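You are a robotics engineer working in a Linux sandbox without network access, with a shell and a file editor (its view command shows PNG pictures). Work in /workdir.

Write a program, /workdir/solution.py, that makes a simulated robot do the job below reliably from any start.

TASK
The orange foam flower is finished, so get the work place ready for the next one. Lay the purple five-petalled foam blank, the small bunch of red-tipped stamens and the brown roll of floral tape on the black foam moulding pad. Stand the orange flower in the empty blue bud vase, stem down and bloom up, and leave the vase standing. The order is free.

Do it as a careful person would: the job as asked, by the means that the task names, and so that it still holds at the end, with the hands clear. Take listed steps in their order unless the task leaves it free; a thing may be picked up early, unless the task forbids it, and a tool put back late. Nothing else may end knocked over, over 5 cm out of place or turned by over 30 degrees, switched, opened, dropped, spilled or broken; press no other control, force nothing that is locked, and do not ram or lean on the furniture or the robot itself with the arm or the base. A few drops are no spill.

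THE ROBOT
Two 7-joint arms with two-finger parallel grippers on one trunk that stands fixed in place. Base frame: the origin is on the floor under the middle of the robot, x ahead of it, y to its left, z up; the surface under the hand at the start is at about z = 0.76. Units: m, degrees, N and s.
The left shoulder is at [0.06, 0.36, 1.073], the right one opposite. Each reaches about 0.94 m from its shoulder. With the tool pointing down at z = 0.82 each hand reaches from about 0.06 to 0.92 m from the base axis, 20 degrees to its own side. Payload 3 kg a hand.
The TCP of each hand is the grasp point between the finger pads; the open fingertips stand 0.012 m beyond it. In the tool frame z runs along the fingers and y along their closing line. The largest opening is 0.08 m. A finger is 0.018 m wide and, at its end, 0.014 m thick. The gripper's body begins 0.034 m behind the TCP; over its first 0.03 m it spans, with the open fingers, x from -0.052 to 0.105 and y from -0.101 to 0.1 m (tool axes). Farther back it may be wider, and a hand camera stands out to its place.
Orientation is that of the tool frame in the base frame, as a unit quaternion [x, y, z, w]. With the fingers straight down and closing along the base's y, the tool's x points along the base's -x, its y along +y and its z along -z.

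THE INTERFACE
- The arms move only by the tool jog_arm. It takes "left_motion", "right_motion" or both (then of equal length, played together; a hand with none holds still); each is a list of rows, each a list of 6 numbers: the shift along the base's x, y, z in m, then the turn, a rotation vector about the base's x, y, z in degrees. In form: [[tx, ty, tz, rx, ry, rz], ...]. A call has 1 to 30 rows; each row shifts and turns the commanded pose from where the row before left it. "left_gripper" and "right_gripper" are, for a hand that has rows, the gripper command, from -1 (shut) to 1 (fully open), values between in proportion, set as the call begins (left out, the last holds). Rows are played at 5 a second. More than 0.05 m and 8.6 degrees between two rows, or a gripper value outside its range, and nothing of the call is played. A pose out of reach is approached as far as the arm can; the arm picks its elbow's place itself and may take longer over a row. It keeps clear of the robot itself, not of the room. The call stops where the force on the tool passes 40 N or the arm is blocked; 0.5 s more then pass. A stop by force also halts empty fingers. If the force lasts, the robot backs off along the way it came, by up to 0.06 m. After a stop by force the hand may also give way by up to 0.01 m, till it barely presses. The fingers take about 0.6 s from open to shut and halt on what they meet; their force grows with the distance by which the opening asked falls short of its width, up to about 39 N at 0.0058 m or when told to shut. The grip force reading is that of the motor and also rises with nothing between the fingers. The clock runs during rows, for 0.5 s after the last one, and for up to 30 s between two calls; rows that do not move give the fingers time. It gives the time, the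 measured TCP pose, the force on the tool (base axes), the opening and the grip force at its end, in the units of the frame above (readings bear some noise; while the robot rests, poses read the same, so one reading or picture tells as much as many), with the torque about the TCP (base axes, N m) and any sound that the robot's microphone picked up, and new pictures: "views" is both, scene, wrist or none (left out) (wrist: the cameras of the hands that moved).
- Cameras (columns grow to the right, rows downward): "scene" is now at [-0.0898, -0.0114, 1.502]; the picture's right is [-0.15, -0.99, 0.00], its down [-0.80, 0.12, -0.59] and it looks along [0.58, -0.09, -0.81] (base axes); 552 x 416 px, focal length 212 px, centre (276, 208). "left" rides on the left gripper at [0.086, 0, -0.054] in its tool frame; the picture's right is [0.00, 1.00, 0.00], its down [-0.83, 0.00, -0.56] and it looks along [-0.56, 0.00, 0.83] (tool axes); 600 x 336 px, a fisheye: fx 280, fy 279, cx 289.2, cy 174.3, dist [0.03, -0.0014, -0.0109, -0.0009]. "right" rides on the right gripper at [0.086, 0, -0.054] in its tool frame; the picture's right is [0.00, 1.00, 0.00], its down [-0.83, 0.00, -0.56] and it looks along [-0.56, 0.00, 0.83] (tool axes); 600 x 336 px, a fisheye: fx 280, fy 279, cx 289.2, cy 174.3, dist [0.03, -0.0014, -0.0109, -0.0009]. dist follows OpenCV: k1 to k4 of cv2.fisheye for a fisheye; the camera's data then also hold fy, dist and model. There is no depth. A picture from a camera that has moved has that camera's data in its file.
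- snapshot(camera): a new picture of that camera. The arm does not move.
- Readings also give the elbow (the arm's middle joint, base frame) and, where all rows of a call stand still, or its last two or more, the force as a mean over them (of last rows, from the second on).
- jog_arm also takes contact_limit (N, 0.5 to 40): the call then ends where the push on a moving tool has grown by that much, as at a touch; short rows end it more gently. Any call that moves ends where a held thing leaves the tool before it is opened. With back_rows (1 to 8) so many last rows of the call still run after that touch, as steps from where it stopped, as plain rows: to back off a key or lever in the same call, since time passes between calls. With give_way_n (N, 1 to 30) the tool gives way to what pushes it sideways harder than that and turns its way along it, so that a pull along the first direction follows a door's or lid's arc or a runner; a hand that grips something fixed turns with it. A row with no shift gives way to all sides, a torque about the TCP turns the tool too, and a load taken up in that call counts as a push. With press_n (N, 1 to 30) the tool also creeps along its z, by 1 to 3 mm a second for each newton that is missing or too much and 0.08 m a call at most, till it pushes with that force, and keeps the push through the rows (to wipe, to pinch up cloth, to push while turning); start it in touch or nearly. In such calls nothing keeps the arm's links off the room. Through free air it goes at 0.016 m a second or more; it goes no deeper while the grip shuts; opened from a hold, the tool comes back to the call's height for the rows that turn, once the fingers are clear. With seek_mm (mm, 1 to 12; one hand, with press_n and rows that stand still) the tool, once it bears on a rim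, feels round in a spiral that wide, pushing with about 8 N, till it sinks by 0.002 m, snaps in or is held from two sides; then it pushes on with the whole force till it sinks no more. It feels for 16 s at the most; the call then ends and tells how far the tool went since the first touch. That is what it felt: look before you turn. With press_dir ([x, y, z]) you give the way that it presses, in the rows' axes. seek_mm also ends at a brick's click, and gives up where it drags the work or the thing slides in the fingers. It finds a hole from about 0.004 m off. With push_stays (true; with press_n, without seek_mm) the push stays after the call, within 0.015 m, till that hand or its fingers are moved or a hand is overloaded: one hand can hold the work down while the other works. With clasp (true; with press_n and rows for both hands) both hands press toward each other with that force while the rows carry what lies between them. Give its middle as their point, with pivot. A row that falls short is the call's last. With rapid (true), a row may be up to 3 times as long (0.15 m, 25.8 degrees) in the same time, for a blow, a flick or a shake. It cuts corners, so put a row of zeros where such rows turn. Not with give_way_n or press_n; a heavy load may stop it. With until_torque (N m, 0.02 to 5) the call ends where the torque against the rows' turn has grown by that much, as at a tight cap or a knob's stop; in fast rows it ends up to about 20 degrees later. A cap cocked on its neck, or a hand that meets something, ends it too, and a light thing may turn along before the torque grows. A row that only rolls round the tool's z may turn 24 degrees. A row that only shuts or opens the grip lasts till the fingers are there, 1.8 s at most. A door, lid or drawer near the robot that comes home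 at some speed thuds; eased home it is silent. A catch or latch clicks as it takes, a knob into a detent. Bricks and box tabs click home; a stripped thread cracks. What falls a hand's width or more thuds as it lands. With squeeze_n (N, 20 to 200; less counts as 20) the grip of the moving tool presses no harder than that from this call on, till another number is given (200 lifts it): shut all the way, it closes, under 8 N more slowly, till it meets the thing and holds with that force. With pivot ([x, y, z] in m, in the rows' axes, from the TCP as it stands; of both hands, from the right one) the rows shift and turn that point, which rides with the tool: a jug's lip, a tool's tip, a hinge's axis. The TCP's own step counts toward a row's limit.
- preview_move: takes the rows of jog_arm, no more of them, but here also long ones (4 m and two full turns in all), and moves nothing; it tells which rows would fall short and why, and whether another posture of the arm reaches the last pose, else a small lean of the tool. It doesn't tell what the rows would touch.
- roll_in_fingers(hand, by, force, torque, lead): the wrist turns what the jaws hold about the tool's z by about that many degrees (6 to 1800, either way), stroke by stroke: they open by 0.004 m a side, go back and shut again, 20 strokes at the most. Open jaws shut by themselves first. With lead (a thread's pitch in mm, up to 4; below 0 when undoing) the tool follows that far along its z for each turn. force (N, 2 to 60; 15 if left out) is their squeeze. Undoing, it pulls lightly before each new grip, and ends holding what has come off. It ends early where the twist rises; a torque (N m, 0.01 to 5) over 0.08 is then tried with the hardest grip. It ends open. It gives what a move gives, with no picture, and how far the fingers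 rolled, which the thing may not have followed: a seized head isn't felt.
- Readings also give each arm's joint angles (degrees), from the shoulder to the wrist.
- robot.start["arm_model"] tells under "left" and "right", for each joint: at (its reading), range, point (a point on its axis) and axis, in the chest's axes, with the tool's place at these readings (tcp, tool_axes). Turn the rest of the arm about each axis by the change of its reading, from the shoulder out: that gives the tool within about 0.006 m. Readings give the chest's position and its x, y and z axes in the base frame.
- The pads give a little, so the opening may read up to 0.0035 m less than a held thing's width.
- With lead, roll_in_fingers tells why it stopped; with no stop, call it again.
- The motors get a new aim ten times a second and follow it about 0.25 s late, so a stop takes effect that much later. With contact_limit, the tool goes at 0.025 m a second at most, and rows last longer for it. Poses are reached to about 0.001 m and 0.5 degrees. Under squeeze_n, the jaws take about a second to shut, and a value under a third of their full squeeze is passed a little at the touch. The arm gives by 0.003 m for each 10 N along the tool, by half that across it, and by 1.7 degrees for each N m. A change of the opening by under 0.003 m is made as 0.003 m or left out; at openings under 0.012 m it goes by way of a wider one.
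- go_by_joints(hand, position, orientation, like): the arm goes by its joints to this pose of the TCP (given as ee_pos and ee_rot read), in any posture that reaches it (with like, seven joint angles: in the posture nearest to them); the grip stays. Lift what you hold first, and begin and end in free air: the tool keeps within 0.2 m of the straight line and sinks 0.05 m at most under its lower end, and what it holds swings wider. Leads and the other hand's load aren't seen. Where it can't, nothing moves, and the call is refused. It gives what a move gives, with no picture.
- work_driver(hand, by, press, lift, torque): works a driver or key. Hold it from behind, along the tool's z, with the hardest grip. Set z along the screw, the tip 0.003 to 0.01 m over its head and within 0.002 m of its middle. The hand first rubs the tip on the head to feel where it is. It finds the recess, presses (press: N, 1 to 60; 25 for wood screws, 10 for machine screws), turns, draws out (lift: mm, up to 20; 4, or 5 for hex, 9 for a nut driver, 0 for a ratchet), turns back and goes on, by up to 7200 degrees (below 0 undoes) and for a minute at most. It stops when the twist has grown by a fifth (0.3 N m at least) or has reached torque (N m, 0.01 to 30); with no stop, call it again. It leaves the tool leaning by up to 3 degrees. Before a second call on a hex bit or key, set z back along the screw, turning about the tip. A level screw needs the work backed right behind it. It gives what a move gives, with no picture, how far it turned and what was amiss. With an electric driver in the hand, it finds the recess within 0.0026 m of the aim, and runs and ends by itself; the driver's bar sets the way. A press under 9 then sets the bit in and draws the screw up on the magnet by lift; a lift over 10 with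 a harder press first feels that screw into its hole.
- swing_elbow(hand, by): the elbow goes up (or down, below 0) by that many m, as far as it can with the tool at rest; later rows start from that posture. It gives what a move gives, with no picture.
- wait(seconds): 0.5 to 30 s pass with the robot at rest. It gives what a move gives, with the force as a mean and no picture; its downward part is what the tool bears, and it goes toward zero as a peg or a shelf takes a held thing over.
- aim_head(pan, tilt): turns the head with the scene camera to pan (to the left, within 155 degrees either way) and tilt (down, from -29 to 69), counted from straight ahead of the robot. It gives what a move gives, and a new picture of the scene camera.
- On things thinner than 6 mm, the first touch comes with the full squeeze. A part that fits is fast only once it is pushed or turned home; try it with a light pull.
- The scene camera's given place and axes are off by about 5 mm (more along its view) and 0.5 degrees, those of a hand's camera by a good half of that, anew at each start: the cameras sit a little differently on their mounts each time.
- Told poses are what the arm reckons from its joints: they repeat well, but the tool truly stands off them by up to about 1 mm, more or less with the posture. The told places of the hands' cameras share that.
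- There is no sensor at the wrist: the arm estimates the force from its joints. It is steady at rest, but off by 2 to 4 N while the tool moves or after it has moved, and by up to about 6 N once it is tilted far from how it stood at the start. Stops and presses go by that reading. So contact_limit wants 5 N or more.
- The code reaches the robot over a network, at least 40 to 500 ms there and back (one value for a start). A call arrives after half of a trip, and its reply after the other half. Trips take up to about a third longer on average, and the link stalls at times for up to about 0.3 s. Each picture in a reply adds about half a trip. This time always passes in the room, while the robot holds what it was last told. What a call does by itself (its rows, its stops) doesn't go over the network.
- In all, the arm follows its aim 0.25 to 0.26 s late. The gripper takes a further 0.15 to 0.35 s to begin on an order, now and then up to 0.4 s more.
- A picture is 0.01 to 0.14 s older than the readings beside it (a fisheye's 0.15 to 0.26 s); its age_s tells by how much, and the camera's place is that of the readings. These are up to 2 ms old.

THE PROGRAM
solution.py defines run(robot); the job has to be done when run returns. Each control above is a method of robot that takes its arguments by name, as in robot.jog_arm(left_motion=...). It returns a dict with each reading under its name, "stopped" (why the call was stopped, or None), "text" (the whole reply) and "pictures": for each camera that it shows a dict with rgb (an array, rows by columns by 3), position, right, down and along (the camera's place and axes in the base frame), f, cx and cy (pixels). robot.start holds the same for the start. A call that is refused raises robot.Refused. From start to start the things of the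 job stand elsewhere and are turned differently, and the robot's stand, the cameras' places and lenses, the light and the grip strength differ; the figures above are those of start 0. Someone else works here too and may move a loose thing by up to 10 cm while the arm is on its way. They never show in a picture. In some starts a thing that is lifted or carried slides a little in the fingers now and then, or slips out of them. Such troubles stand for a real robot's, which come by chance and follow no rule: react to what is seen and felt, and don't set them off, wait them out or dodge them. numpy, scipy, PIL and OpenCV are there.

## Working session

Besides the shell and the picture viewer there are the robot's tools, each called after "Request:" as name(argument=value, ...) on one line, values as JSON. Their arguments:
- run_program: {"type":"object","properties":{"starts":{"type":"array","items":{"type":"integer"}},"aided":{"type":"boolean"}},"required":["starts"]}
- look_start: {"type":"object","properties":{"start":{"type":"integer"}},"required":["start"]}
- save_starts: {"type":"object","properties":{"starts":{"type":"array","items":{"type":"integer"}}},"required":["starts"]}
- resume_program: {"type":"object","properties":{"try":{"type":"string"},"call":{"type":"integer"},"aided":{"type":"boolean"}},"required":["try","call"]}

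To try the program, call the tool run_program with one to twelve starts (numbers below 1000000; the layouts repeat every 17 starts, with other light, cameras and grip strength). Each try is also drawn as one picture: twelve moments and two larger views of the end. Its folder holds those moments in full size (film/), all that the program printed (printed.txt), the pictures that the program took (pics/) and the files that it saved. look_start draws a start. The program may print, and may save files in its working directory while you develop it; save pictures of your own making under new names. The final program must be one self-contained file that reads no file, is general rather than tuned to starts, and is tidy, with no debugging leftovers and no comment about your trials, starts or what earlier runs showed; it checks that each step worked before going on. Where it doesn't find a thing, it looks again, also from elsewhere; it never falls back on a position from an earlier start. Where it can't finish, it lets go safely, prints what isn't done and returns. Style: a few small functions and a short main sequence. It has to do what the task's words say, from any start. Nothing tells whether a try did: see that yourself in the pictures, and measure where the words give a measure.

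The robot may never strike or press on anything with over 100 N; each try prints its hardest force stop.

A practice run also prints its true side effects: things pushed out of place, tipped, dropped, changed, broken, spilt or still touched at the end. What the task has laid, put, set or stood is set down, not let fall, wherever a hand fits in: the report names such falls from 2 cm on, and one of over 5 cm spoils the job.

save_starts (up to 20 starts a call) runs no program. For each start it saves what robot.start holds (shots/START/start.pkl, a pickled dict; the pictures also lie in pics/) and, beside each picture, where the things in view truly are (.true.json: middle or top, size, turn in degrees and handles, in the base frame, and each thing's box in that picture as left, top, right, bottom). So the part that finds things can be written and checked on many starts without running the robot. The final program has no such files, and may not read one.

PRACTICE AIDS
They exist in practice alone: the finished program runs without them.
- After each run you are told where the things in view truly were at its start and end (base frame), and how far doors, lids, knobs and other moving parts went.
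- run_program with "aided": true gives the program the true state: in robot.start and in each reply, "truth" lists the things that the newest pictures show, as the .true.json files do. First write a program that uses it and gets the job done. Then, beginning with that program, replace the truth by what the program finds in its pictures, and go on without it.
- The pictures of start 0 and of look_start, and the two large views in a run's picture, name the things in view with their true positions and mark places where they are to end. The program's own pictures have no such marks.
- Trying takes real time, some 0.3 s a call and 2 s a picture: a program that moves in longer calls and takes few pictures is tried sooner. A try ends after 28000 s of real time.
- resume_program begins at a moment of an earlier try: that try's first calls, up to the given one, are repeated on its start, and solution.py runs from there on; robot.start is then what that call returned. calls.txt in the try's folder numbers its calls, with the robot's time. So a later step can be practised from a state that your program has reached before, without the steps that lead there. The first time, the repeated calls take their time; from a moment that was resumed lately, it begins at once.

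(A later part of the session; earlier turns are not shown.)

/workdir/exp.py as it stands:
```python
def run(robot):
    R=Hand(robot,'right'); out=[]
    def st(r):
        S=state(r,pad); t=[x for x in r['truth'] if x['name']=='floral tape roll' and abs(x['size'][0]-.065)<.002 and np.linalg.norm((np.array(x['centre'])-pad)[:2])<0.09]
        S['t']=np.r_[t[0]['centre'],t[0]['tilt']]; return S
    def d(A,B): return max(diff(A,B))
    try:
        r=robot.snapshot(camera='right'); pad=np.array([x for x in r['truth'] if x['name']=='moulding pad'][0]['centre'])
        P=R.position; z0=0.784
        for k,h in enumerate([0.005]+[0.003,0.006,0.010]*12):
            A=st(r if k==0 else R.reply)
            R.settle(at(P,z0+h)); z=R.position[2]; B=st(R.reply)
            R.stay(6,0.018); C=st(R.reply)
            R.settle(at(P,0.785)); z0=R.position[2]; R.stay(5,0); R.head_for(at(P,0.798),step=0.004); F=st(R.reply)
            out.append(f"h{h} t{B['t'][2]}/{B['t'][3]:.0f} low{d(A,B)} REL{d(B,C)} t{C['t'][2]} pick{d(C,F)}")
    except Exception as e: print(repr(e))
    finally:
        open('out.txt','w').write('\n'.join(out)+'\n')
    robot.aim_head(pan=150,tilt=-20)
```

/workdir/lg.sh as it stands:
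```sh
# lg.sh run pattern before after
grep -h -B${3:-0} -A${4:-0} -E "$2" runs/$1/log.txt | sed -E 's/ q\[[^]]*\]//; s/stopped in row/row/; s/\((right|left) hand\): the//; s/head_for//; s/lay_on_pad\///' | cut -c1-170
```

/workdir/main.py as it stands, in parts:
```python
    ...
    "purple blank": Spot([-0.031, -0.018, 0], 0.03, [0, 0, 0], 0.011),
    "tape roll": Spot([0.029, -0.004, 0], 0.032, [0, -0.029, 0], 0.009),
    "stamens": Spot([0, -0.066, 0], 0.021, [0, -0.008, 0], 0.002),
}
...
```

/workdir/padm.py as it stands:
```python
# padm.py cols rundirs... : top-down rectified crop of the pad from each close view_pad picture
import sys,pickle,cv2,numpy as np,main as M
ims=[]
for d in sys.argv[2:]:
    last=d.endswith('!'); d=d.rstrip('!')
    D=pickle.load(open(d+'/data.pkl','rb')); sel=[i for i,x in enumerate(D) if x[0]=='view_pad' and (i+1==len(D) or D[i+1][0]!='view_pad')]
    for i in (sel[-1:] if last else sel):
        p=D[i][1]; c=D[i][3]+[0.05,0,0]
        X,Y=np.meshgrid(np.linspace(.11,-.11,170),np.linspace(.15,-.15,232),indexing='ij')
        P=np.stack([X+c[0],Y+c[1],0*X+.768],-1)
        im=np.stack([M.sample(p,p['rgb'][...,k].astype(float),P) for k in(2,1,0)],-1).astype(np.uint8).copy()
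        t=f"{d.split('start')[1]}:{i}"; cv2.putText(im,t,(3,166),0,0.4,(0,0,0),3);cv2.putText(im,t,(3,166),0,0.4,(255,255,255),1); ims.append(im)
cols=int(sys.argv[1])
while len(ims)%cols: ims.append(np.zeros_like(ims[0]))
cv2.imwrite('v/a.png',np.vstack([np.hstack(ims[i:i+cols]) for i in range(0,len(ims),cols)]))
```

```bash
cd /workdir && sed -i 's/Spot(\[0, -0.066, 0\], 0.021/Spot([-0.003, -0.066, 0], 0.021/; s/Spot(\[0.029, -0.004, 0\], 0.032/Spot([0.031, -0.004, 0], 0.031/' main.py && grep -n "Spot(" main.py && cat main.py hook.py > solution.py && python3 -c "import solution"
```

```text
39:    "purple blank": Spot([-0.031, -0.018, 0], 0.03, [0, 0, 0], 0.011),
40:    "tape roll": Spot([0.031, -0.004, 0], 0.031, [0, -0.029, 0], 0.009),
41:    "stamens": Spot([-0.003, -0.066, 0], 0.021, [0, -0.008, 0], 0.002),
```

Request:
run_program(starts=[114,115,116,117,118,119])

```text
start 114: the program ran to its end; ended at 254 s after 176 calls; force stops 0; side effects: none; picture: runs/040_start114/film.png
truly, at the start (base frame, m): floral tape roll middle [0.437, 0.067, 0.766], turned 69.0 degrees; moulding pad middle [0.757, -0.003, 0.766]; foam flower blank middle [0.55, -0.1, 0.76], its own corners [[0.526, -0.119, 0.76], [0.56, -0.128, 0.76], [0.58, -0.095, 0.76], [0.551, -0.071, 0.76]], 100% lying open; stamen bunch middle [0.513, -0.363, 0.763], turned 81.0 degrees; foam flower middle [0.578, 0.173, 0.775], turned -90.0 degrees; blue bud vase top [0.72, 0.151, 0.768], turned 168.0 degrees; foam leaf middle [0.686, 0.36, 0.764], its own corners [[0.675, 0.383, 0.764], [0.671, 0.342, 0.764], [0.692, 0.337, 0.764], [0.705, 0.377, 0.764]], 100% lying open; bud vase middle [0.72, 0.151, 0.812], turned 168.0 degrees; blank tray middle [0.725, 0.41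, 0.767], turned -90.0 degrees; foam flower blank middle [0.761, 0.41, 0.764], its own corners [[0.731, 0.406, 0.764], [0.756, 0.381, 0.764], [0.789, 0.399, 0.764], [0.777, 0.434, 0.764]], 100% lying open; foam flower blank middle [0.683, -0.155, 0.763], its own corners [[0.652, -0.156, 0.763], [0.674, -0.183, 0.763], [0.71, -0.169, 0.763], [0.702, -0.133, 0.763]], 100% lying open; foam leaf middle [0.685, 0.462, 0.764], its own corners [[0.667, 0.48, 0.764], [0.677, 0.44, 0.764], [0.698, 0.442, 0.764], [0.697, 0.484, 0.764]], 100% lying open; foam flower blank middle [0.761, 0.484, 0.764], its own corners [[0.733, 0.496, 0.764], [0.741, 0.462, 0.764], [0.78, 0.46, 0.764], [0.787, 0.496, 0.764]], 100% lying open; foam flower blank middle [0.741, 0.04, 0.769], its own corners [[0.714, 0.052, 0.769], [0.722, 0.018, 0.769], [0.76, 0.016, 0.769], [0.768, 0.052, 0.769]], 100% lying open; iron middle [0.886, -0.236, 0.858], turned -63.0 degrees; ball tool middle [0.873, 0.39, 0.77], turned 90.0 degrees
truly, at the end (base frame, m): floral tape roll middle [0.785, -0.005, 0.775], turned 86.0 degrees; moulding pad middle [0.757, -0.003, 0.766]; foam flower blank middle [0.728, -0.024, 0.772], its own corners [[0.704, -0.037, 0.772], [0.738, -0.046, 0.77], [0.758, -0.023, 0.769], [0.731, 0.002, 0.772]], 96% lying open; stamen bunch middle [0.778, -0.07, 0.768], turned 109.0 degrees; foam flower middle [0.715, 0.143, 0.855], turned -152.0 degrees; blue bud vase top [0.72, 0.151, 0.768], turned 168.0 degrees; art brush middle [0.645, -0.52, 0.765], turned -88.0 degrees; foam leaf middle [0.685, 0.462, 0.764], its own corners [[0.667, 0.48, 0.764], [0.677, 0.44, 0.764], [0.698, 0.442, 0.764], [0.697, 0.484, 0.764]], 100% lying open; sponge middle [0.705, -0.435, 0.776]; foam leaf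 middle [0.686, 0.36, 0.764], its own corners [[0.675, 0.383, 0.764], [0.671, 0.342, 0.764], [0.692, 0.337, 0.764], [0.705, 0.377, 0.764]], 100% lying open; blank tray middle [0.725, 0.41, 0.767], turned -90.0 degrees; index card middle [0.705, -0.575, 0.761], turned -93.0 degrees; foam flower blank middle [0.761, 0.484, 0.764], its own corners [[0.733, 0.496, 0.764], [0.741, 0.462, 0.764], [0.78, 0.46, 0.764], [0.787, 0.496, 0.764]], 100% lying open; foam flower blank middle [0.761, 0.41, 0.764], its own corners [[0.731, 0.406, 0.764], [0.756, 0.381, 0.764], [0.789, 0.399, 0.764], [0.777, 0.434, 0.764]], 100% lying open
stamens: stopped in row 3 (right hand): the held thing left the tool; the commanded pose is now the measured one
All done.

start 115: the program ran to its end; ended at 346 s after 171 calls; force stops 0; side effects: none; picture: runs/040_start115/film.png
truly, at the start (base frame, m): floral tape roll middle [0.505, -0.089, 0.766], turned 143.0 degrees; moulding pad middle [0.807, -0.153, 0.766]; foam flower blank middle [0.6, -0.25, 0.76], its own corners [[0.576, -0.269, 0.76], [0.61, -0.278, 0.76], [0.63, -0.245, 0.76], [0.601, -0.221, 0.76]], 100% lying open; stamen bunch middle [0.487, -0.453, 0.763], turned -39.0 degrees; foam flower middle [0.628, 0.023, 0.775], turned -90.0 degrees; blue bud vase top [0.793, 0.042, 0.768], turned -45.0 degrees; foam flower blank middle [0.733, -0.305, 0.763], its own corners [[0.702, -0.306, 0.763], [0.724, -0.333, 0.763], [0.76, -0.319, 0.763], [0.752, -0.283, 0.763]], 100% lying open; bud vase middle [0.793, 0.042, 0.812], turned -45.0 degrees; foam leaf middle [0.736, 0.21, 0.764], its own corners [[0.725, 0.233, 0.764], [0.721, 0.192, 0.764], [0.742, 0.187, 0.764], [0.755, 0.227, 0.764]], 100%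 lying open; blank tray middle [0.775, 0.26, 0.767], turned -90.0 degrees; foam leaf middle [0.735, 0.312, 0.764], its own corners [[0.717, 0.33, 0.764], [0.727, 0.29, 0.764], [0.748, 0.292, 0.764], [0.747, 0.334, 0.764]], 100% lying open; foam flower blank middle [0.811, 0.26, 0.764], its own corners [[0.781, 0.256, 0.764], [0.805, 0.231, 0.764], [0.839, 0.249, 0.764], [0.827, 0.284, 0.764]], 100% lying open; foam flower blank middle [0.791, -0.11, 0.769], its own corners [[0.764, -0.098, 0.769], [0.772, -0.132, 0.769], [0.81, -0.134, 0.769], [0.818, -0.098, 0.769]], 100% lying open; foam flower blank middle [0.811, 0.334, 0.764], its own corners [[0.783, 0.346, 0.764], [0.791, 0.312, 0.764], [0.83, 0.31, 0.764], [0.837, 0.346, 0.764]], 100% lying open; iron middle [0.936, -0.386, 0.858], turned -63.0 degrees; cutting mat middle [0.875, -0.2, 0.761], turned -90.0 degrees
truly, at the end (base frame, m): floral tape roll middle [0.838, -0.159, 0.775], turned 153.0 degrees; moulding pad middle [0.807, -0.154, 0.766]; foam flower blank middle [0.777, -0.174, 0.772], its own corners [[0.752, -0.188, 0.771], [0.788, -0.196, 0.777], [0.807, -0.173, 0.772], [0.781, -0.147, 0.774]], 99% lying open; stamen bunch middle [0.832, -0.23, 0.769], turned -105.0 degrees; foam flower middle [0.788, 0.034, 0.855], turned -151.0 degrees; blue bud vase top [0.793, 0.042, 0.768], turned -45.0 degrees; foam flower blank middle [0.733, -0.305, 0.763], its own corners [[0.702, -0.306, 0.763], [0.724, -0.333, 0.763], [0.76, -0.319, 0.763], [0.752, -0.283, 0.763]], 100% lying open; foam leaf middle [0.735, 0.312, 0.764], its own corners [[0.717, 0.33, 0.764], [0.727, 0.29, 0.764], [0.748, 0.292, 0.764], [0.747, 0.334, 0.764]], 100% lying open
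stamens: stopped in row 6 (right hand): the held thing left the tool; the commanded pose is now the measured one
All done.

start 116: the program ran to its end; ended at 267 s after 144 calls; force stops 0; side effects: none; picture: runs/040_start116/film.png
truly, at the start (base frame, m): floral tape roll middle [0.4, -0.221, 0.766], turned 159.0 degrees; moulding pad middle [0.707, -0.053, 0.766]; foam flower blank middle [0.5, -0.15, 0.76], its own corners [[0.476, -0.169, 0.76], [0.51, -0.178, 0.76], [0.53, -0.145, 0.76], [0.501, -0.121, 0.76]], 100% lying open; stamen bunch middle [0.49, -0.21, 0.763], turned -65.0 degrees; foam flower middle [0.528, 0.123, 0.775], turned -90.0 degrees; blue bud vase top [0.693, 0.078, 0.768], turned 83.0 degrees; iron middle [0.836, -0.286, 0.858], turned -63.0 degrees; foam flower blank middle [0.633, -0.205, 0.763], its own corners [[0.602, -0.206, 0.763], [0.624, -0.233, 0.763], [0.66, -0.219, 0.763], [0.652, -0.183, 0.763]], 100% lying open; bud vase middle [0.693, 0.078, 0.812], turned 83.0 degrees; foam leaf middle [0.636, 0.31, 0.764], its own corners [[0.625, 0.333, 0.764], [0.621, 0.292, 0.764], [0.642, 0.287, 0.764], [0.655, 0.327, 0.764]], 100% lying open; cutting mat middle [0.775, -0.1, 0.761], turned -90.0 degrees; foam flower blank middle [0.691, -0.01, 0.769], its own corners [[0.664, 0.002, 0.769], [0.672, -0.032, 0.769], [0.71, -0.034, 0.769], [0.718, 0.002, 0.769]], 100% lying open; blank tray middle [0.675, 0.36, 0.767], turned -90.0 degrees; foam leaf middle [0.635, 0.412, 0.764], its own corners [[0.617, 0.43, 0.764], [0.627, 0.39, 0.764], [0.648, 0.392, 0.764], [0.647, 0.434, 0.764]], 100% lying open; foam flower blank middle [0.711, 0.36, 0.764], its own corners [[0.681, 0.356, 0.764], [0.706, 0.331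, 0.764], [0.739, 0.349, 0.764], [0.727, 0.384, 0.764]], 100% lying open; sponge middle [0.655, -0.485, 0.776]
truly, at the end (base frame, m): floral tape roll middle [0.737, -0.059, 0.775], turned 165.0 degrees; moulding pad middle [0.707, -0.053, 0.766]; foam flower blank middle [0.679, -0.076, 0.772], its own corners [[0.654, -0.091, 0.772], [0.687, -0.099, 0.775], [0.708, -0.077, 0.772], [0.684, -0.05, 0.771]], 100% lying open; stamen bunch middle [0.692, -0.131, 0.771], turned -88.0 degrees; foam flower middle [0.685, 0.077, 0.855], turned -150.0 degrees; blue bud vase top [0.693, 0.078, 0.768], turned 83.0 degrees; foam leaf middle [0.635, 0.412, 0.764], its own corners [[0.617, 0.43, 0.764], [0.627, 0.39, 0.764], [0.648, 0.392, 0.764], [0.647, 0.434, 0.764]], 100% lying open; sponge middle [0.655, -0.485, 0.776]; art brush middle [0.595, -0.57, 0.765], turned -88.0 degrees; foam leaf middle [0.636, 0.31, 0.764], its own corners [[0.625, 0.333, 0.764], [0.621, 0.292, 0.764], [0.642, 0.287, 0.764], [0.655, 0.327, 0.764]], 100% lying open; blank tray middle [0.675, 0.36, 0.767], turned -90.0 degrees; foam flower blank middle [0.633, -0.205, 0.763], its own corners [[0.602, -0.206, 0.763], [0.624, -0.233, 0.763], [0.66, -0.219, 0.763], [0.652, -0.183, 0.763]], 100% lying open; foam flower blank middle [0.711, 0.434, 0.764], its own corners [[0.683, 0.446, 0.764], [0.691, 0.412, 0.764], [0.73, 0.41, 0.764], [0.737, 0.446, 0.764]], 100% lying open; foam flower blank middle [0.711, 0.36, 0.764], its own corners [[0.681, 0.356, 0.764], [0.706, 0.331, 0.764], [0.739, 0.349, 0.764], [0.727, 0.384, 0.764]], 100% lying open; index card middle [0.655, -0.625, 0.761], turned -93.0 degrees
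All done.

start 117: the program ran to its end; ended at 254 s after 162 calls; force stops 0; side effects: none; picture: runs/040_start117/film.png
truly, at the start (base frame, m): floral tape roll middle [0.348, -0.216, 0.766], turned -30.0 degrees; moulding pad middle [0.657, -0.103, 0.766]; foam flower blank middle [0.45, -0.2, 0.76], its own corners [[0.426, -0.219, 0.76], [0.46, -0.228, 0.76], [0.48, -0.195, 0.76], [0.451, -0.171, 0.76]], 100% lying open; stamen bunch middle [0.419, -0.108, 0.763], turned -158.0 degrees; foam flower middle [0.478, 0.073, 0.775], turned -90.0 degrees; blue bud vase top [0.613, 0.055, 0.768], turned -154.0 degrees; foam flower blank middle [0.583, -0.255, 0.763], its own corners [[0.552, -0.256, 0.763], [0.574, -0.283, 0.763], [0.61, -0.269, 0.763], [0.602, -0.233, 0.763]], 100% lying open; iron middle [0.786, -0.336, 0.858], turned -63.0 degrees; cutting mat middle [0.725, -0.15, 0.761], turned -90.0 degrees; foam flower blank middle [0.641, -0.06, 0.769], its own corners [[0.614, -0.048, 0.769], [0.622, -0.082, 0.769], [0.66, -0.084, 0.769], [0.668, -0.048, 0.769]], 100% lying open; foam leaf middle [0.586, 0.26, 0.764], its own corners [[0.575, 0.283, 0.764], [0.571, 0.242, 0.764], [0.592, 0.237, 0.764], [0.605, 0.277, 0.764]], 100% lying open; loose tape end middle [0.767, -0.082, 0.773], its own corners [[0.785, -0.138, 0.763], [0.798, -0.096, 0.774], [0.797, -0.095, 0.763], [0.775, -0.141, 0.763]], 93% lying open; blank tray middle [0.625, 0.31, 0.767], turned -90.0 degrees; foam leaf middle [0.585, 0.362, 0.764], its own corners [[0.567, 0.38, 0.764], [0.577, 0.34, 0.764], [0.598, 0.343, 0.764], [0.597, 0.384, 0.764]], 100% lying open; floral tape roll middle [0.768, -0.081, 0.768], turned -90.0 degrees; bud vase middle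 [0.613, 0.055, 0.812], turned -154.0 degrees
truly, at the end (base frame, m): floral tape roll middle [0.687, -0.11, 0.775], turned -22.0 degrees; moulding pad middle [0.657, -0.103, 0.766]; foam flower blank middle [0.63, -0.123, 0.773], its own corners [[0.608, -0.139, 0.779], [0.64, -0.146, 0.772], [0.659, -0.117, 0.769], [0.632, -0.098, 0.776]], 96% lying open; stamen bunch middle [0.679, -0.178, 0.771], turned 94.0 degrees; foam flower middle [0.612, 0.06, 0.853], turned -143.0 degrees; blue bud vase top [0.613, 0.055, 0.768], turned -154.0 degrees; foam leaf middle [0.587, 0.373, 0.764], its own corners [[0.57, 0.392, 0.764], [0.58, 0.351, 0.764], [0.601, 0.354, 0.764], [0.599, 0.396, 0.764]], 100% lying open; sponge middle [0.605, -0.535, 0.776]; foam flower blank middle [0.583, -0.255, 0.763], its own corners [[0.552, -0.256, 0.763], [0.574, -0.283, 0.763], [0.61, -0.269, 0.763], [0.602, -0.233, 0.763]], 100% lying open; foam leaf middle [0.589, 0.272, 0.764], its own corners [[0.578, 0.295, 0.764], [0.574, 0.253, 0.764], [0.595, 0.249, 0.764], [0.608, 0.289, 0.764]], 100% lying open; blank tray middle [0.628, 0.322, 0.767], turned -90.0 degrees; foam flower blank middle [0.663, 0.396, 0.764], its own corners [[0.635, 0.408, 0.764], [0.644, 0.374, 0.764], [0.682, 0.372, 0.764], [0.69, 0.409, 0.764]], 100% lying open; art brush middle [0.545, -0.62, 0.765], turned -88.0 degrees; foam flower blank middle [0.664, 0.322, 0.764], its own corners [[0.634, 0.318, 0.764], [0.659, 0.293, 0.764], [0.692, 0.311, 0.764], [0.68, 0.346, 0.764]], 100% lying open; drying tray middle [0.7, 0.53, 0.771], turned -90.0 degrees; iron middle [0.786, -0.336, 0.858], turned -63.0 degrees
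tape roll: it is not between the fingers
flower: the left hand cannot reach [0.6  0.13 0.91]
All done.

start 118: the program ran to its end; ended at 252 s after 166 calls; force stops 1, the hardest at 40 N; side effects: none; picture: runs/040_start118/film.png
truly, at the start (base frame, m): floral tape roll middle [0.387, -0.081, 0.766], turned -108.0 degrees; moulding pad middle [0.657, -0.103, 0.766]; foam flower blank middle [0.45, -0.2, 0.76], its own corners [[0.426, -0.219, 0.76], [0.46, -0.228, 0.76], [0.48, -0.195, 0.76], [0.451, -0.171, 0.76]], 100% lying open; stamen bunch middle [0.295, -0.23, 0.763], turned -67.0 degrees; foam flower middle [0.478, 0.073, 0.775], turned -90.0 degrees; blue bud vase top [0.635, 0.127, 0.768], turned -133.0 degrees; foam flower blank middle [0.583, -0.255, 0.763], its own corners [[0.552, -0.256, 0.763], [0.574, -0.283, 0.763], [0.61, -0.269, 0.763], [0.602, -0.233, 0.763]], 100% lying open; foam leaf middle [0.586, 0.26, 0.764], its own corners [[0.575, 0.283, 0.764], [0.571, 0.242, 0.764], [0.592, 0.237, 0.764], [0.605, 0.277, 0.764]], 100% lying open; foam leaf middle [0.585, 0.362, 0.764], its own corners [[0.567, 0.38, 0.764], [0.577, 0.34, 0.764], [0.598, 0.343, 0.764], [0.597, 0.384, 0.764]], 100% lying open; blank tray middle [0.625, 0.31, 0.767], turned -90.0 degrees; bud vase middle [0.635, 0.127, 0.812], turned -133.0 degrees; foam flower blank middle [0.661, 0.31, 0.764], its own corners [[0.631, 0.306, 0.764], [0.655, 0.281, 0.764], [0.689, 0.299, 0.764], [0.677, 0.334, 0.764]], 100% lying open; iron middle [0.786, -0.336, 0.858], turned -63.0 degrees; foam flower blank middle [0.661, 0.384, 0.764], its own corners [[0.633, 0.396, 0.764], [0.641, 0.362, 0.764], [0.68, 0.36, 0.764], [0.687, 0.396, 0.764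]], 100% lying open; foam flower blank middle [0.641, -0.06, 0.769], its own corners [[0.614, -0.048, 0.769], [0.622, -0.082, 0.769], [0.66, -0.084, 0.769], [0.668, -0.048, 0.769]], 100% lying open; cutting mat middle [0.725, -0.15, 0.761], turned -90.0 degrees
truly, at the end (base frame, m): floral tape roll middle [0.686, -0.107, 0.775], turned -95.0 degrees; moulding pad middle [0.657, -0.103, 0.766]; foam flower blank middle [0.629, -0.127, 0.774], its own corners [[0.609, -0.138, 0.78], [0.631, -0.149, 0.776], [0.658, -0.126, 0.77], [0.632, -0.105, 0.772]], 82% lying open; stamen bunch middle [0.614, -0.202, 0.771], turned 14.0 degrees; foam flower middle [0.628, 0.122, 0.855], turned -150.0 degrees; blue bud vase top [0.635, 0.127, 0.768], turned -133.0 degrees; foam leaf middle [0.585, 0.362, 0.764], its own corners [[0.567, 0.38, 0.764], [0.577, 0.34, 0.764], [0.598, 0.343, 0.764], [0.597, 0.384, 0.764]], 100% lying open; sponge middle [0.605, -0.535, 0.776]; foam flower blank middle [0.583, -0.255, 0.763], its own corners [[0.552, -0.256, 0.763], [0.574, -0.283, 0.763], [0.61, -0.269, 0.763], [0.602, -0.233, 0.763]], 100% lying open; foam flower blank middle [0.661, 0.384, 0.764], its own corners [[0.633, 0.396, 0.764], [0.641, 0.362, 0.764], [0.68, 0.36, 0.764], [0.687, 0.396, 0.764]], 100% lying open; blank tray middle [0.625, 0.31, 0.767], turned -90.0 degrees; foam leaf middle [0.586, 0.26, 0.764], its own corners [[0.575, 0.283, 0.764], [0.571, 0.242, 0.764], [0.592, 0.237, 0.764], [0.605, 0.277, 0.764]], 100% lying open; art brush middle [0.545, -0.62, 0.765], turned -88.0 degrees; foam flower blank middle [0.661, 0.31, 0.764], its own corners [[0.631, 0.306, 0.764], [0.655, 0.281, 0.764], [0.689, 0.299, 0.764], [0.677, 0.334, 0.764]], 100% lying open;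 drying tray middle [0.7, 0.53, 0.771], turned -90.0 degrees; iron middle [0.786, -0.336, 0.858], turned -63.0 degrees
purple blank: it is not between the fingers
stamens: stopped in row 6 (right hand): the held thing left the tool; the commanded pose is now the measured one
All done.

start 119: the program ran to its end; ended at 518 s after 398 calls; force stops 0; side effects: none; picture: runs/040_start119/film.png
truly, at the start (base frame, m): floral tape roll middle [0.531, 0.019, 0.766], turned -12.0 degrees; moulding pad middle [0.757, -0.003, 0.766]; foam flower blank middle [0.55, -0.1, 0.76], its own corners [[0.526, -0.119, 0.76], [0.56, -0.128, 0.76], [0.58, -0.095, 0.76], [0.551, -0.071, 0.76]], 100% lying open; stamen bunch middle [0.464, -0.398, 0.763], turned -109.0 degrees; foam flower middle [0.578, 0.173, 0.775], turned -90.0 degrees; blue bud vase top [0.767, 0.143, 0.768], turned 98.0 degrees; foam flower blank middle [0.683, -0.155, 0.763], its own corners [[0.652, -0.156, 0.763], [0.674, -0.183, 0.763], [0.71, -0.169, 0.763], [0.702, -0.133, 0.763]], 100% lying open; foam leaf middle [0.686, 0.36, 0.764], its own corners [[0.675, 0.384, 0.764], [0.671, 0.342, 0.764], [0.692, 0.338, 0.764], [0.705, 0.377, 0.764]], 100% lying open; iron middle [0.886, -0.236, 0.858], turned -63.0 degrees; bud vase middle [0.767, 0.143, 0.812], turned 98.0 degrees; blank tray middle [0.725, 0.41, 0.767], turned -90.0 degrees; foam leaf middle [0.685, 0.462, 0.764], its own corners [[0.667, 0.48, 0.764], [0.677, 0.44, 0.764], [0.698, 0.443, 0.764], [0.697, 0.485, 0.764]], 100% lying open; foam flower blank middle [0.741, 0.04, 0.769], its own corners [[0.714, 0.052, 0.769], [0.722, 0.018, 0.769], [0.76, 0.016, 0.769], [0.768, 0.053, 0.769]], 100% lying open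; cutting mat middle [0.825, -0.05, 0.761], turned -90.0 degrees; foam flower blank middle [0.761, 0.41, 0.764], its own corners [[0.731, 0.406, 0.764], [0.755, 0.381, 0.764], [0.789, 0.399, 0.764], [0.777, 0.434, 0.764]], 100% lying open; sponge middle [0.705, -0.435, 0.776]
truly, at the end (base frame, m): floral tape roll middle [0.791, -0.006, 0.775], turned -17.0 degrees; moulding pad middle [0.757, -0.003, 0.766]; foam flower blank middle [0.825, -0.052, 0.772], its own corners [[0.8, -0.065, 0.774], [0.833, -0.075, 0.769], [0.853, -0.047, 0.774], [0.831, -0.029, 0.769]], 93% lying open; stamen bunch middle [0.752, -0.06, 0.771], turned -108.0 degrees; foam flower middle [0.761, 0.148, 0.855], turned -151.0 degrees; blue bud vase top [0.767, 0.143, 0.768], turned 98.0 degrees; art brush middle [0.645, -0.52, 0.765], turned -88.0 degrees; foam leaf middle [0.685, 0.462, 0.764], its own corners [[0.667, 0.48, 0.764], [0.677, 0.44, 0.764], [0.698, 0.443, 0.764], [0.697, 0.485, 0.764]], 100% lying open; sponge middle [0.705, -0.435, 0.776]; foam leaf middle [0.686, 0.36, 0.764], its own corners [[0.675, 0.384, 0.764], [0.671, 0.342, 0.764], [0.692, 0.338, 0.764], [0.705, 0.377, 0.764]], 100% lying open; blank tray middle [0.725, 0.41, 0.767], turned -90.0 degrees; index card middle [0.705, -0.575, 0.761], turned -93.0 degrees; foam flower blank middle [0.761, 0.484, 0.764], its own corners [[0.733, 0.496, 0.764], [0.741, 0.462, 0.764], [0.78, 0.46, 0.764], [0.787, 0.497, 0.764]], 100% lying open; foam flower blank middle [0.761, 0.41, 0.764], its own corners [[0.731, 0.406, 0.764], [0.755, 0.381, 0.764], [0.789, 0.399, 0.764], [0.777, 0.434, 0.764]], 100% lying open
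truly, parts that move: iron heat dial turns from 0 (shut) to 270 (open) degrees: 0 at the start, 0 to 0 on the way, 0 at the end
purple blank: it is not between the fingers
purple blank: something is in the fingers' way
stamens: stopped in row 8 (right hand): the held thing left the tool; the commanded pose is now the measured one
purple blank: it is nowhere to be seen
purple blank: the right hand cannot reach [ 0.83 -0.05  1.02]
purple blank: it is nowhere to be seen
purple blank: the right hand cannot reach [ 0.83 -0.05  1.02]
purple blank: the right hand cannot reach [ 0.83 -0.05  1.02]
purple blank: the right hand cannot reach [ 0.83 -0.06  1.02]
purple blank: the right hand cannot reach [ 0.83 -0.05  1.02]
purple blank: it is nowhere to be seen
Not done: purple blank
```

```bash
cd /workdir; python3 moved.py runs/040*; for s in 114 115 118 119; do echo == $s; sh lg.sh 040_start$s "held thing left" 7 0 | cut -c1-130; done; python3 padm.py 5 runs/040_start118 runs/040_start114! runs/040_start115! runs/040_start119
```

```text
040_start114 rel 0.7906 0.7895 0.782 settle 10 | SLIP@113; 18:stamens [85, 311] s0.75
040_start115 rel 0.7914 0.7901 0.7822 settle 9 | SLIP@152; 17:stamens [46, 150] s0.96
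040_start116 rel 0.7909 0.7888 0.7821 settle 5 | 
040_start117 rel 0.7907 0.7888 0.7819 settle 6 | 12:tape roll [97, -6] s0.88
040_start118 rel 0.7907 0.7896 settle 6 | SLIP@144
040_start119 rel 0.7894 0.7965 settle 5 | 7:purple blank [10, 78] s0.85; SLIP@132; 21:stamens [37, 202] s0.97; SLIP@168
== 114
102 r move/ [0.4798, -0.3608, 0.8098] a[-8.  0.] F[-1.0, 1.1, -1.5] o0.043 0.0  
104 r take/touch/ [0.4801, -0.3607, 0.7757] a[-8.  0.] F[-0.3, 1.0, -0.6] o0.043 0.1  
106 r take/touch/ [0.4799, -0.3611, 0.7723] a[-8.  0.] F[-0.5, 1.8, -1.3] o0.043 0.1 STOP row 6  force on the tool changed by as m
107 r take/settle/ [0.4798, -0.3609, 0.7736] a[-8.  0.] F[-0.5, 0.9, -1.0] o0.043 0.0  
109 r take/grip/stay [0.4798, -0.361, 0.7735] a[-8.  0.] F[-0.4, 0.9, -1.0] o0.0266 17.0  
110 r move/ [0.4809, -0.3606, 0.8092] a[-8.  0.] F[0.0, -0.5, -1.1] o0.0266 17.2  
112 r move/ [0.535, -0.0809, 0.8098] a[ 5. -0.] F[-1.2, 0.3, -0.3] o0.0266 16.9  
113 r move/ [0.6059, -0.0821, 0.8099] a[ 5. -0.] F[-1.3, 0.4, -0.6] o0.0206 0.1 STOP row 3  held thing left the tool; the commande
== 115
   stamens [0.4923, -0.4511, 54.075] 0.96
139 r move/ [0.503, -0.4355, 0.8114] a[54. -0.] F[-2.7, 1.4, 0.2] o0.0429 0.0  
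142 r take/touch/ [0.503, -0.4353, 0.7747] a[54. -0.] F[-2.6, 1.8, 1.0] o0.0429 0.1  
144 r take/touch/ [0.5032, -0.436, 0.7725] a[54. -0.] F[-2.4, 2.6, 0.0] o0.0429 0.0 STOP row 5  force on the tool changed by as mu
145 r take/settle/ [0.5034, -0.4359, 0.7736] a[54. -0.] F[-2.8, 2.9, -0.7] o0.0429 0.0  
148 r take/grip/stay [0.5031, -0.4357, 0.7729] a[54.  0.] F[-2.9, 2.5, -1.0] o0.0267 23.9  
149 r move/ [0.5033, -0.4357, 0.8103] a[54.  0.] F[-2.9, 1.8, -2.0] o0.0267 24.1  
152 r move/ [0.5862, -0.2742, 0.8102] a[17. -0.] F[-2.8, 2.3, 0.7] o0.0207 0.1 STOP row 6  held thing left the tool; the commanded
== 118
132 r move/ [0.3174, -0.2207, 0.8089] a[24.  0.] F[-1.3, 1.0, 2.1] o0.0429 0.0  
134 r take/touch/ [0.3174, -0.2213, 0.7766] a[24.  0.] F[0.6, -0.5, 0.5] o0.0429 0.1  
136 r take/touch/ [0.3168, -0.2211, 0.7725] a[24.  0.] F[-1.2, 0.4, 2.7] o0.0429 0.1 STOP row 6  force on the tool passed its limi
137 r take/settle/ [0.3171, -0.2211, 0.7734] a[24.  0.] F[-0.1, 0.6, 0.6] o0.0429 0.0  
139 r take/grip/stay [0.317, -0.221, 0.7734] a[24.  0.] F[0.1, 0.5, 0.7] o0.0265 23.4  
140 r move/ [0.3169, -0.2207, 0.8098] a[24.  0.] F[1.4, 1.0, 0.4] o0.0265 23.5  
142 r move/ [0.4584, -0.1763, 0.8103] a[ 5. -0.] F[-0.3, -0.2, 0.5] o0.0265 23.4  
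144 r move/ [0.6671, -0.1763, 0.81] a[ 5. -0.] F[0.0, 0.5, 0.6] o0.0218 0.0 STOP row 6  held thing left the tool; the commanded po
== 119
   stamens [0.4712, -0.4011, -18.7125] 0.95
122 r move/ [0.4896, -0.4076, 0.8103] a[-18.   0.] F[0.2, -0.4, 1.6] o0.0429 0.0  
124 r take/touch/ [0.4895, -0.4075, 0.7759] a[-19.   0.] F[-0.5, 0.5, 0.7] o0.0429 0.1  
126 r take/touch/ [0.4897, -0.4075, 0.7723] a[-18.   0.] F[-0.6, 0.0, 2.4] o0.0429 0.2 STOP row 6  force on the tool changed by as
127 r take/settle/ [0.4895, -0.4075, 0.7732] a[-18.   0.] F[-1.0, -2.2, 1.2] o0.0429 0.1  
130 r take/grip/stay [0.4895, -0.4075, 0.7733] a[-18.   0.] F[-1.0, -2.2, 1.2] o0.0262 28.2  
130 r move/ [0.4895, -0.4075, 0.8102] a[-18.   0.] F[-1.4, 0.3, 1.1] o0.0262 27.8  
132 r move/ [0.5436, -0.15, 0.8095] a[-0.  0.] F[-0.4, -1.4, 2.3] o0.022 0.1 STOP row 8  held thing left the tool; the commanded p
--
160 r take/settle/ [0.4974, -0.2135, 0.7736] a[53. -0.] F[-0.2, -1.5, 1.5] o0.0426 0.1  
162 r take/grip/stay [0.4982, -0.2137, 0.7736] a[53. -0.] F[-2.5, 0.2, 1.6] o0.0262 28.0  
163 r move/ [0.4968, -0.2136, 0.8094] a[53. -0.] F[-1.7, 0.2, 1.5] o0.0262 27.9  
165 r move/ [0.5393, -0.0785, 0.8101] a[ 6. -0.] F[0.0, 0.7, 2.5] o0.0262 28.2  
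166 r move/ [0.7492, -0.0786, 0.8105] a[ 6. -0.] F[-0.4, -1.6, 2.5] o0.0262 28.0  
PIC 22 lay_on_pad
   pad [0.7549, -0.0092, 5.9125] 0.80
168 r settle/ [0.7492, -0.0784, 0.797] a[ 6. -0.] F[-0.8, -0.1, 1.5] o0.0167 0.1 STOP row 5  held thing left the tool; the command
```

View /workdir/v/a.png

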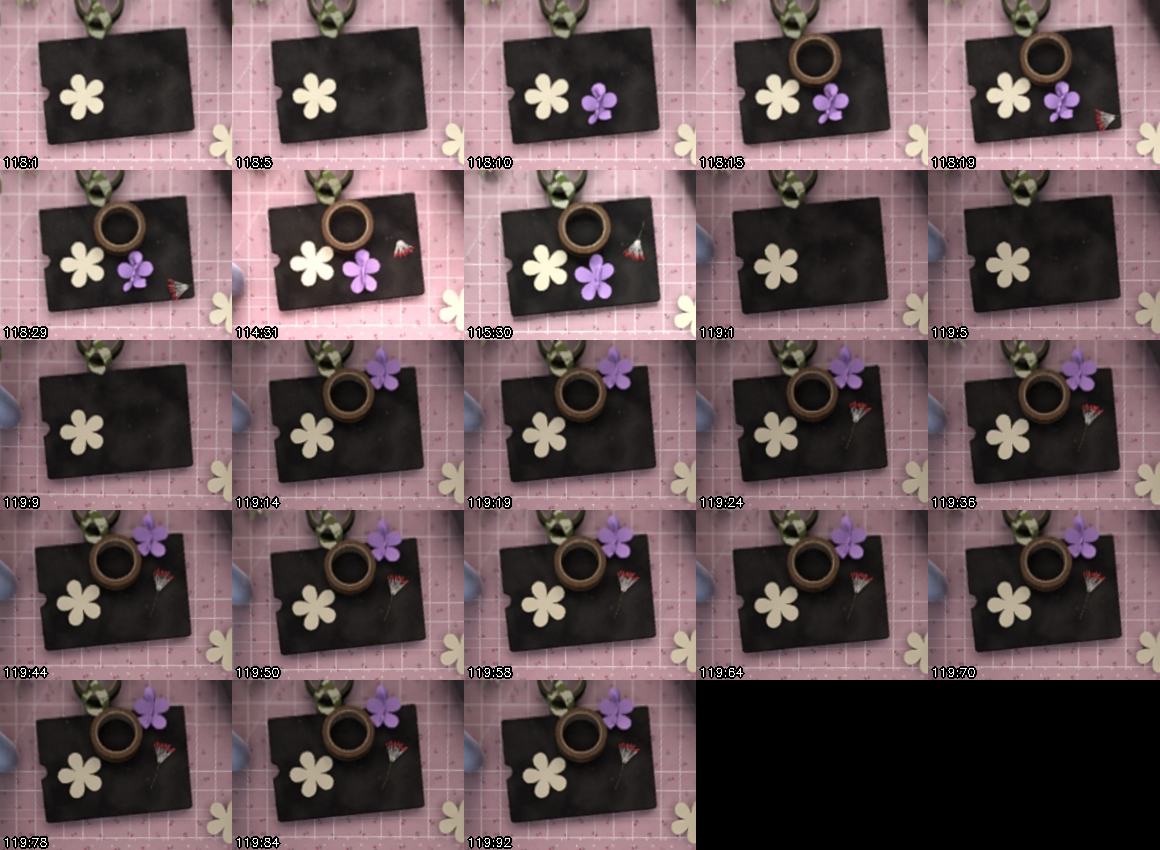

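```bash
cd /workdir && sh lg.sh 040_start119 "^PIC (2|3|6|7|10|11|12) " 0 5 | cut -c1-140 | head -48; python3 - <<'E'
import pickle,cv2,numpy as np
D=pickle.load(open('runs/040_start119/data.pkl','rb'))
ims=[]
for i in (3,7,11,12):
    im=D[i][1]['rgb'][...,::-1].copy(); cv2.putText(im,f"{i} {D[i][0]}",(5,20),0,0.6,(0,0,0),2); ims.append(im)
cv2.imwrite('v/a.png',np.vstack([np.hstack(ims[:2]),np.hstack(ims[2:])]))
E
```

```text
PIC 2 find
   purple blank [0.5493, -0.1017, 8.4088] 1.00
18 r find/move/ [0.5496, -0.1009, 1.0209] a[-0. -1.] F[-1.5, -0.6, 2.7] o0.0802 0.1  
19 r hover_over/move/ [0.5496, -0.1016, 0.8696] a[-0.  0.] F[-2.5, 0.6, 2.9] o0.0182 0.1  
PIC 3 hover_over
   purple blank [0.5513, -0.0994, 8.4693] 1.00
20 r move/ [0.5507, -0.0985, 0.8097] a[0. 0.] F[-0.3, -0.9, 1.7] o0.0182 0.0  
22 r take/touch/ [0.5504, -0.0991, 0.7761] a[-0.  0.] F[-1.2, 0.4, 2.3] o0.0182 0.0  
24 r take/touch/ [0.5512, -0.0993, 0.7738] a[0. 0.] F[1.4, 0.1, 1.5] o0.0182 0.1 STOP row 6  force on the tool changed by as much as was ask
25 r take/stay [0.5511, -0.099, 0.7737] a[-0.  0.] F[-2.2, 0.2, 6.8] o0.0182 0.0  
--
PIC 6 find
   purple blank [0.5576, -0.0215, -4.1775] 0.87
53 r find/move/ [0.5575, -0.0218, 1.0197] a[0. 0.] F[-0.6, 0.9, 1.4] o0.0802 0.0  
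55 r hover_over/move/ [0.5578, -0.0214, 0.8711] a[-0.  0.] F[-0.4, -0.2, 2.7] o0.0179 0.1  
PIC 7 hover_over
   purple blank [0.56, -0.0223, 0.975] 0.85
56 r move/ [0.56, -0.0222, 0.8101] a[-0. -0.] F[0.1, -1.0, 1.5] o0.0179 0.2  
58 r take/touch/ [0.5599, -0.0217, 0.7839] a[-0. -0.] F[1.4, 1.3, 1.8] o0.0182 0.2 STOP row 1  force on the tool changed by as much as was a
59 r take/touch/ [0.5602, -0.0222, 0.784] a[ 0. -0.] F[-0.5, -0.6, 1.9] o0.0179 0.0 STOP row 4  force on the tool changed by as much as was 
61 r take/touch/ [0.5594, -0.0218, 0.7838] a[-0. -0.] F[0.5, -0.5, 2.8] o0.0182 0.1 STOP row 5  force on the tool changed by as much as was 
--
PIC 10 find
   tape roll [0.5294, 0.0183, 0.0] 0.82
80 r find/move/ [0.5302, -0.0098, 1.0201] a[ 0. -0.] F[-0.9, 0.2, 2.3] o0.0798 0.0  
81 r hover_over/move/ [0.5288, -0.0109, 0.8698] a[0. 0.] F[-1.2, -0.5, 1.3] o0.03 0.0  
PIC 11 hover_over
   tape roll [0.5342, 0.0197, 0.0] 0.85
82 r move/ [0.535, -0.0089, 0.8105] a[0. 6.] F[-0.2, 0.0, 2.1] o0.03 0.0  
84 r take/touch/ [0.5352, -0.0098, 0.7763] a[0. 6.] F[-0.5, -0.5, 2.0] o0.03 0.0  
86 r take/touch/ [0.5349, -0.0097, 0.7732] a[0. 6.] F[0.5, -0.1, 3.0] o0.03 0.1 STOP row 5  force on the tool changed by as much as was aske
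87 r take/settle/ [0.5348, -0.0097, 0.7739] a[0. 6.] F[1.3, -1.3, 2.4] o0.03 0.1  
--
PIC 12 lay_on_pad
   pad [0.77, -0.005, 9.925] 0.69
95 r settle/ [0.7924, -0.0358, 0.7894] a[4. 6.] F[-2.3, -1.2, 1.6] o0.0084 29.1  
97 r let_go/stay [0.7924, -0.0358, 0.7894] a[4. 6.] F[-2.1, -1.6, 1.6] o0.0186 0.0  
98 r move/ [0.7922, -0.0358, 0.8291] a[4. 6.] F[-0.7, 0.2, 1.2] o0.0186 0.0  
100 r run/park/ [0.7924, -0.0361, 1.0504] a[4. 6.] F[-0.5, 0.2, -0.3] o0.0186 0.1  
```

View /workdir/v/a.png

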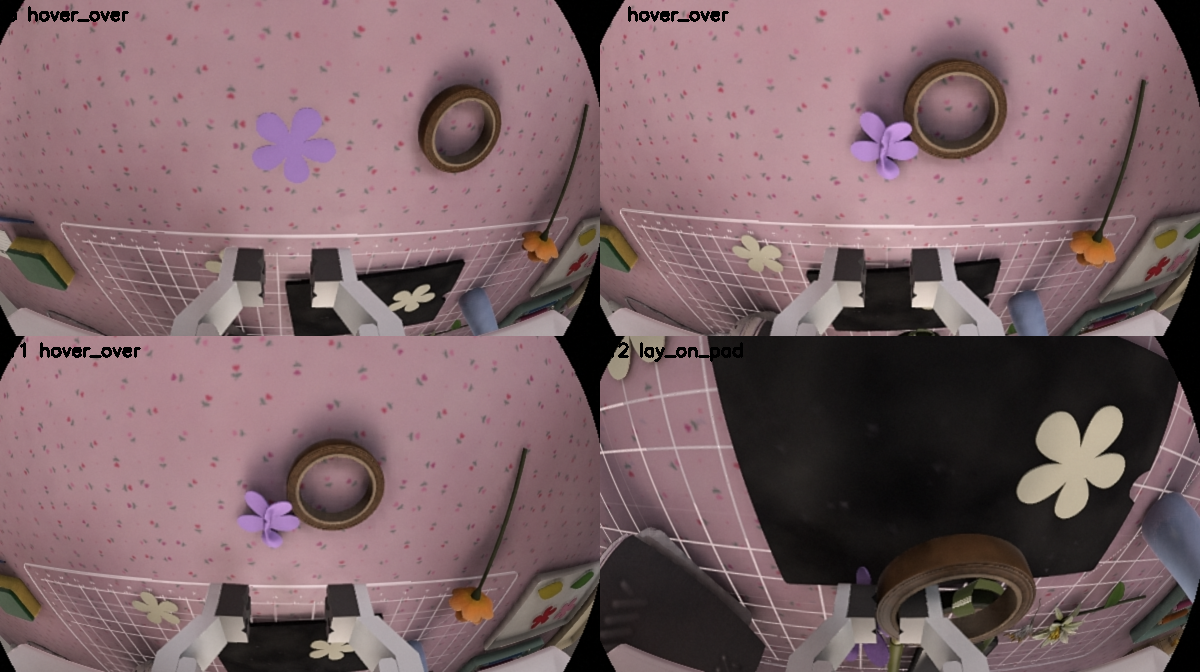

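```bash
cd /workdir && awk '/raised bloom/{n++} n>=5' runs/040_start117/log.txt | sed -E 's/stopped in row/row/; s/head_for//' | cut -c1-190 | head -42
```

```text
   raised bloom [0.5841, 0.0245, 0.0] 0.00
   vase [0.6141, 0.0545, 0.0] 0.94
176 r stand_flower/park/ [0.608, -0.1039, 1.0491] a[-0. -0.] F[-2.3, 0.7, -1.9] o0.08 0.0 q[8, 12, 18, 108, -4, 62, 28]  
178 r stand_flower/park/ [0.4198, -0.3997, 1.0501] a[0. 0.] F[-1.3, 1.2, 0.0] o0.08 0.1 q[-5, -32, -1, 153, 0, 58, -6]  
180 l stand_flower/find/ [0.4201, 0.45, 1.0501] a[0. 0.] F[-0.9, -0.2, 2.0] o0.08 0.0 q[-4, -31, -10, 152, -6, 58, -9]  
183 l stand_flower/find/ [0.3965, 0.047, 1.0194] a[ -0. -12.] F[-1.6, 0.2, 0.4] o0.08 0.0 q[18, -7, 22, 132, 11, 64, 33]  
PIC 21 find
   flower [0.5157, 0.0723, -0.8518] 0.96
185 l find/move/ [0.5162, 0.0726, 1.0205] a[-1. -0.] F[-2.1, -1.4, 1.5] o0.08 0.1 q[14, 2, 19, 124, -1, 54, 32]  
187 l hover_over/move/ [0.5157, 0.0718, 0.9398] a[-1.  0.] F[-1.3, 0.6, 2.1] o0.0401 0.1 q[14, 9, 18, 128, -4, 43, 35]  
PIC 22 hover_over
   flower [0.5165, 0.0723, -1.8] 0.89
189 l stand_flower/move/ [0.5158, 0.0719, 0.83] a[-1. -0.] F[-3.8, -1.2, 1.3] o0.0401 0.1 q[17, 23, 15, 129, -11, 29, 39]  
191 l run/stand_flower/ [0.5164, 0.0738, 0.781] a[-1.  0.] F[-1.8, -1.0, 0.2] o0.0401 0.2 q[19, 30, 12, 128, -14, 24, 41]  
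194 l stand_flower/grip/stay [0.5166, 0.0734, 0.7816] a[-2.  0.] F[-1.3, -1.4, 2.3] o0.0013 38.0 q[19, 30, 12, 128, -14, 24, 40]  
195 l stand_flower/move/ [0.4865, 0.0727, 0.8196] a[-2.  0.] F[-0.9, 0.4, -0.2] o0.0013 38.0 q[18, 21, 14, 134, -12, 25, 41]  
198 l stand_flower/move/ [0.4873, 0.1017, 0.9305] a[-40.  40.] F[-0.4, 0.8, -0.2] o0.0015 38.2 q[-43, 17, 64, 135, -142, 0, 118]  
201 l stand_flower/move/ [0.5159, 0.1319, 1.0217] a[-80.  82.] F[-3.6, 2.1, 0.6] o0.0015 38.0 q[-63, 76, 76, 119, -155, -27, 64]  
202 l stand_flower/move/ [0.6131, 0.0546, 1.0222] a[-80.  82.] F[-3.6, 1.9, 2.8] o0.0015 38.2 q[-39, 76, 70, 93, -148, -33, 65]  
204 r stand_flower/move/ [0.4498, -0.25, 1.08] a[30. 25.] F[-1.3, -0.2, -1.1] o0.08 0.1 q[15, -37, 0, 160, 10, 34, -23]  
206 r side_views/move/ [0.5674, -0.1189, 1.0648] a[75. 25.] F[-2.0, -0.3, 0.7] o0.08 0.1 q[37, -3, -15, 128, 28, 44, -72]  
PIC 23 side_views
209 r side_views/move/ [0.4594, -0.035, 1.0636] a[30. 25.] F[-0.4, -0.3, -1.4] o0.08 0.1 q[28, -15, 12, 145, -3, 25, 12]  
PIC 24 side_views
   vase [0.612, 0.0571, 0.0] 0.96
   stem_end [-0.0008  0.0022 -0.125 ] grip [0.6131 0.0546 1.0222]
210 l thread_stem/move/ [0.6139, 0.0545, 1.0223] a[-80.  82.] F[-4.8, 1.0, 2.3] o0.0015 37.7 q[-39, 75, 70, 93, -148, -33, 65]  
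211 l thread_stem/move/ [0.6139, 0.0545, 1.0223] a[-80.  82.] F[-4.9, 0.9, 2.3] o0.0015 38.4 q[-39, 75, 70, 93, -148, -33, 65]  
214 l stand_flower/thread_stem/ [0.6139, 0.055, 0.967] a[-80.  82.] F[-5.4, 0.7, 3.4] o0.0015 38.1 q[-38, 81, 67, 91, -148, -33, 59]  
217 r side_views/move/ [0.5653, -0.1165, 1.0648] a[75. 25.] F[-0.4, 1.4, -1.6] o0.08 0.0 q[37, -3, -15, 128, 29, 43, -73]  
PIC 25 side_views
219 r side_views/move/ [0.4569, -0.0325, 1.0639] a[29. 25.] F[1.0, 0.9, -0.7] o0.08 0.1 q[28, -15, 12, 144, -4, 25, 14]  
PIC 26 side_views
   vase [0.6117, 0.0569, 0.0] 0.95
   stem_end [-0.0039  0.0031 -0.125 ] grip [0.6139 0.055  0.967 ]
224 l run/stand_flower/ [0.6156, 0.0548, 0.9014] a[-80.  83.] F[-4.4, 2.5, 1.2] o0.0015 38.1 q[-38, 94, 70, 85, -164, -33, 63] STOP row 3 (left hand): the arm was blocked (forearm on somethi
226 l stand_flower/let_go/stay [0.616, 0.055, 0.9017] a[-80.  83.] F[-4.9, 1.3, 1.3] o0.0695 0.1 q[-38, 94, 70, 85, -163, -33, 63]  
227 l stand_flower/move/ [0.6124, 0.0666, 0.9013] a[-80.  82.] F[-6.6, 0.8, 1.6] o0.0695 0.1 q[-39, 93, 69, 87, -163, -33, 63]  
228 r run/park/ [0.4568, -0.0322, 1.0498] a[29. 25.] F[-0.5, 2.4, -0.3] o0.08 0.2 q[28, -13, 12, 145, -5, 23, 15]  
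230 r run/park/ [0.4196, -0.4008, 1.05] a[0. 0.] F[-0.4, 1.6, -0.8] o0.08 0.0 q[6, -33, -12, 153, -7, 59, -1]  
233 l run/park/ [0.612, 0.0661, 1.0499] a[-79.  82.] F[-4.5, 1.2, 2.4] o0.0695 0.1 q[-42, 74, 73, 94, -152, -33, 71]  
237 l run/park/ [0.4952, 0.3011, 1.0487] a[-31.  33.] F[-0.8, -1.5, -0.3] o0.0796 0.1 q[-159, 7, 154, 130, -149, -32, 120]  
```

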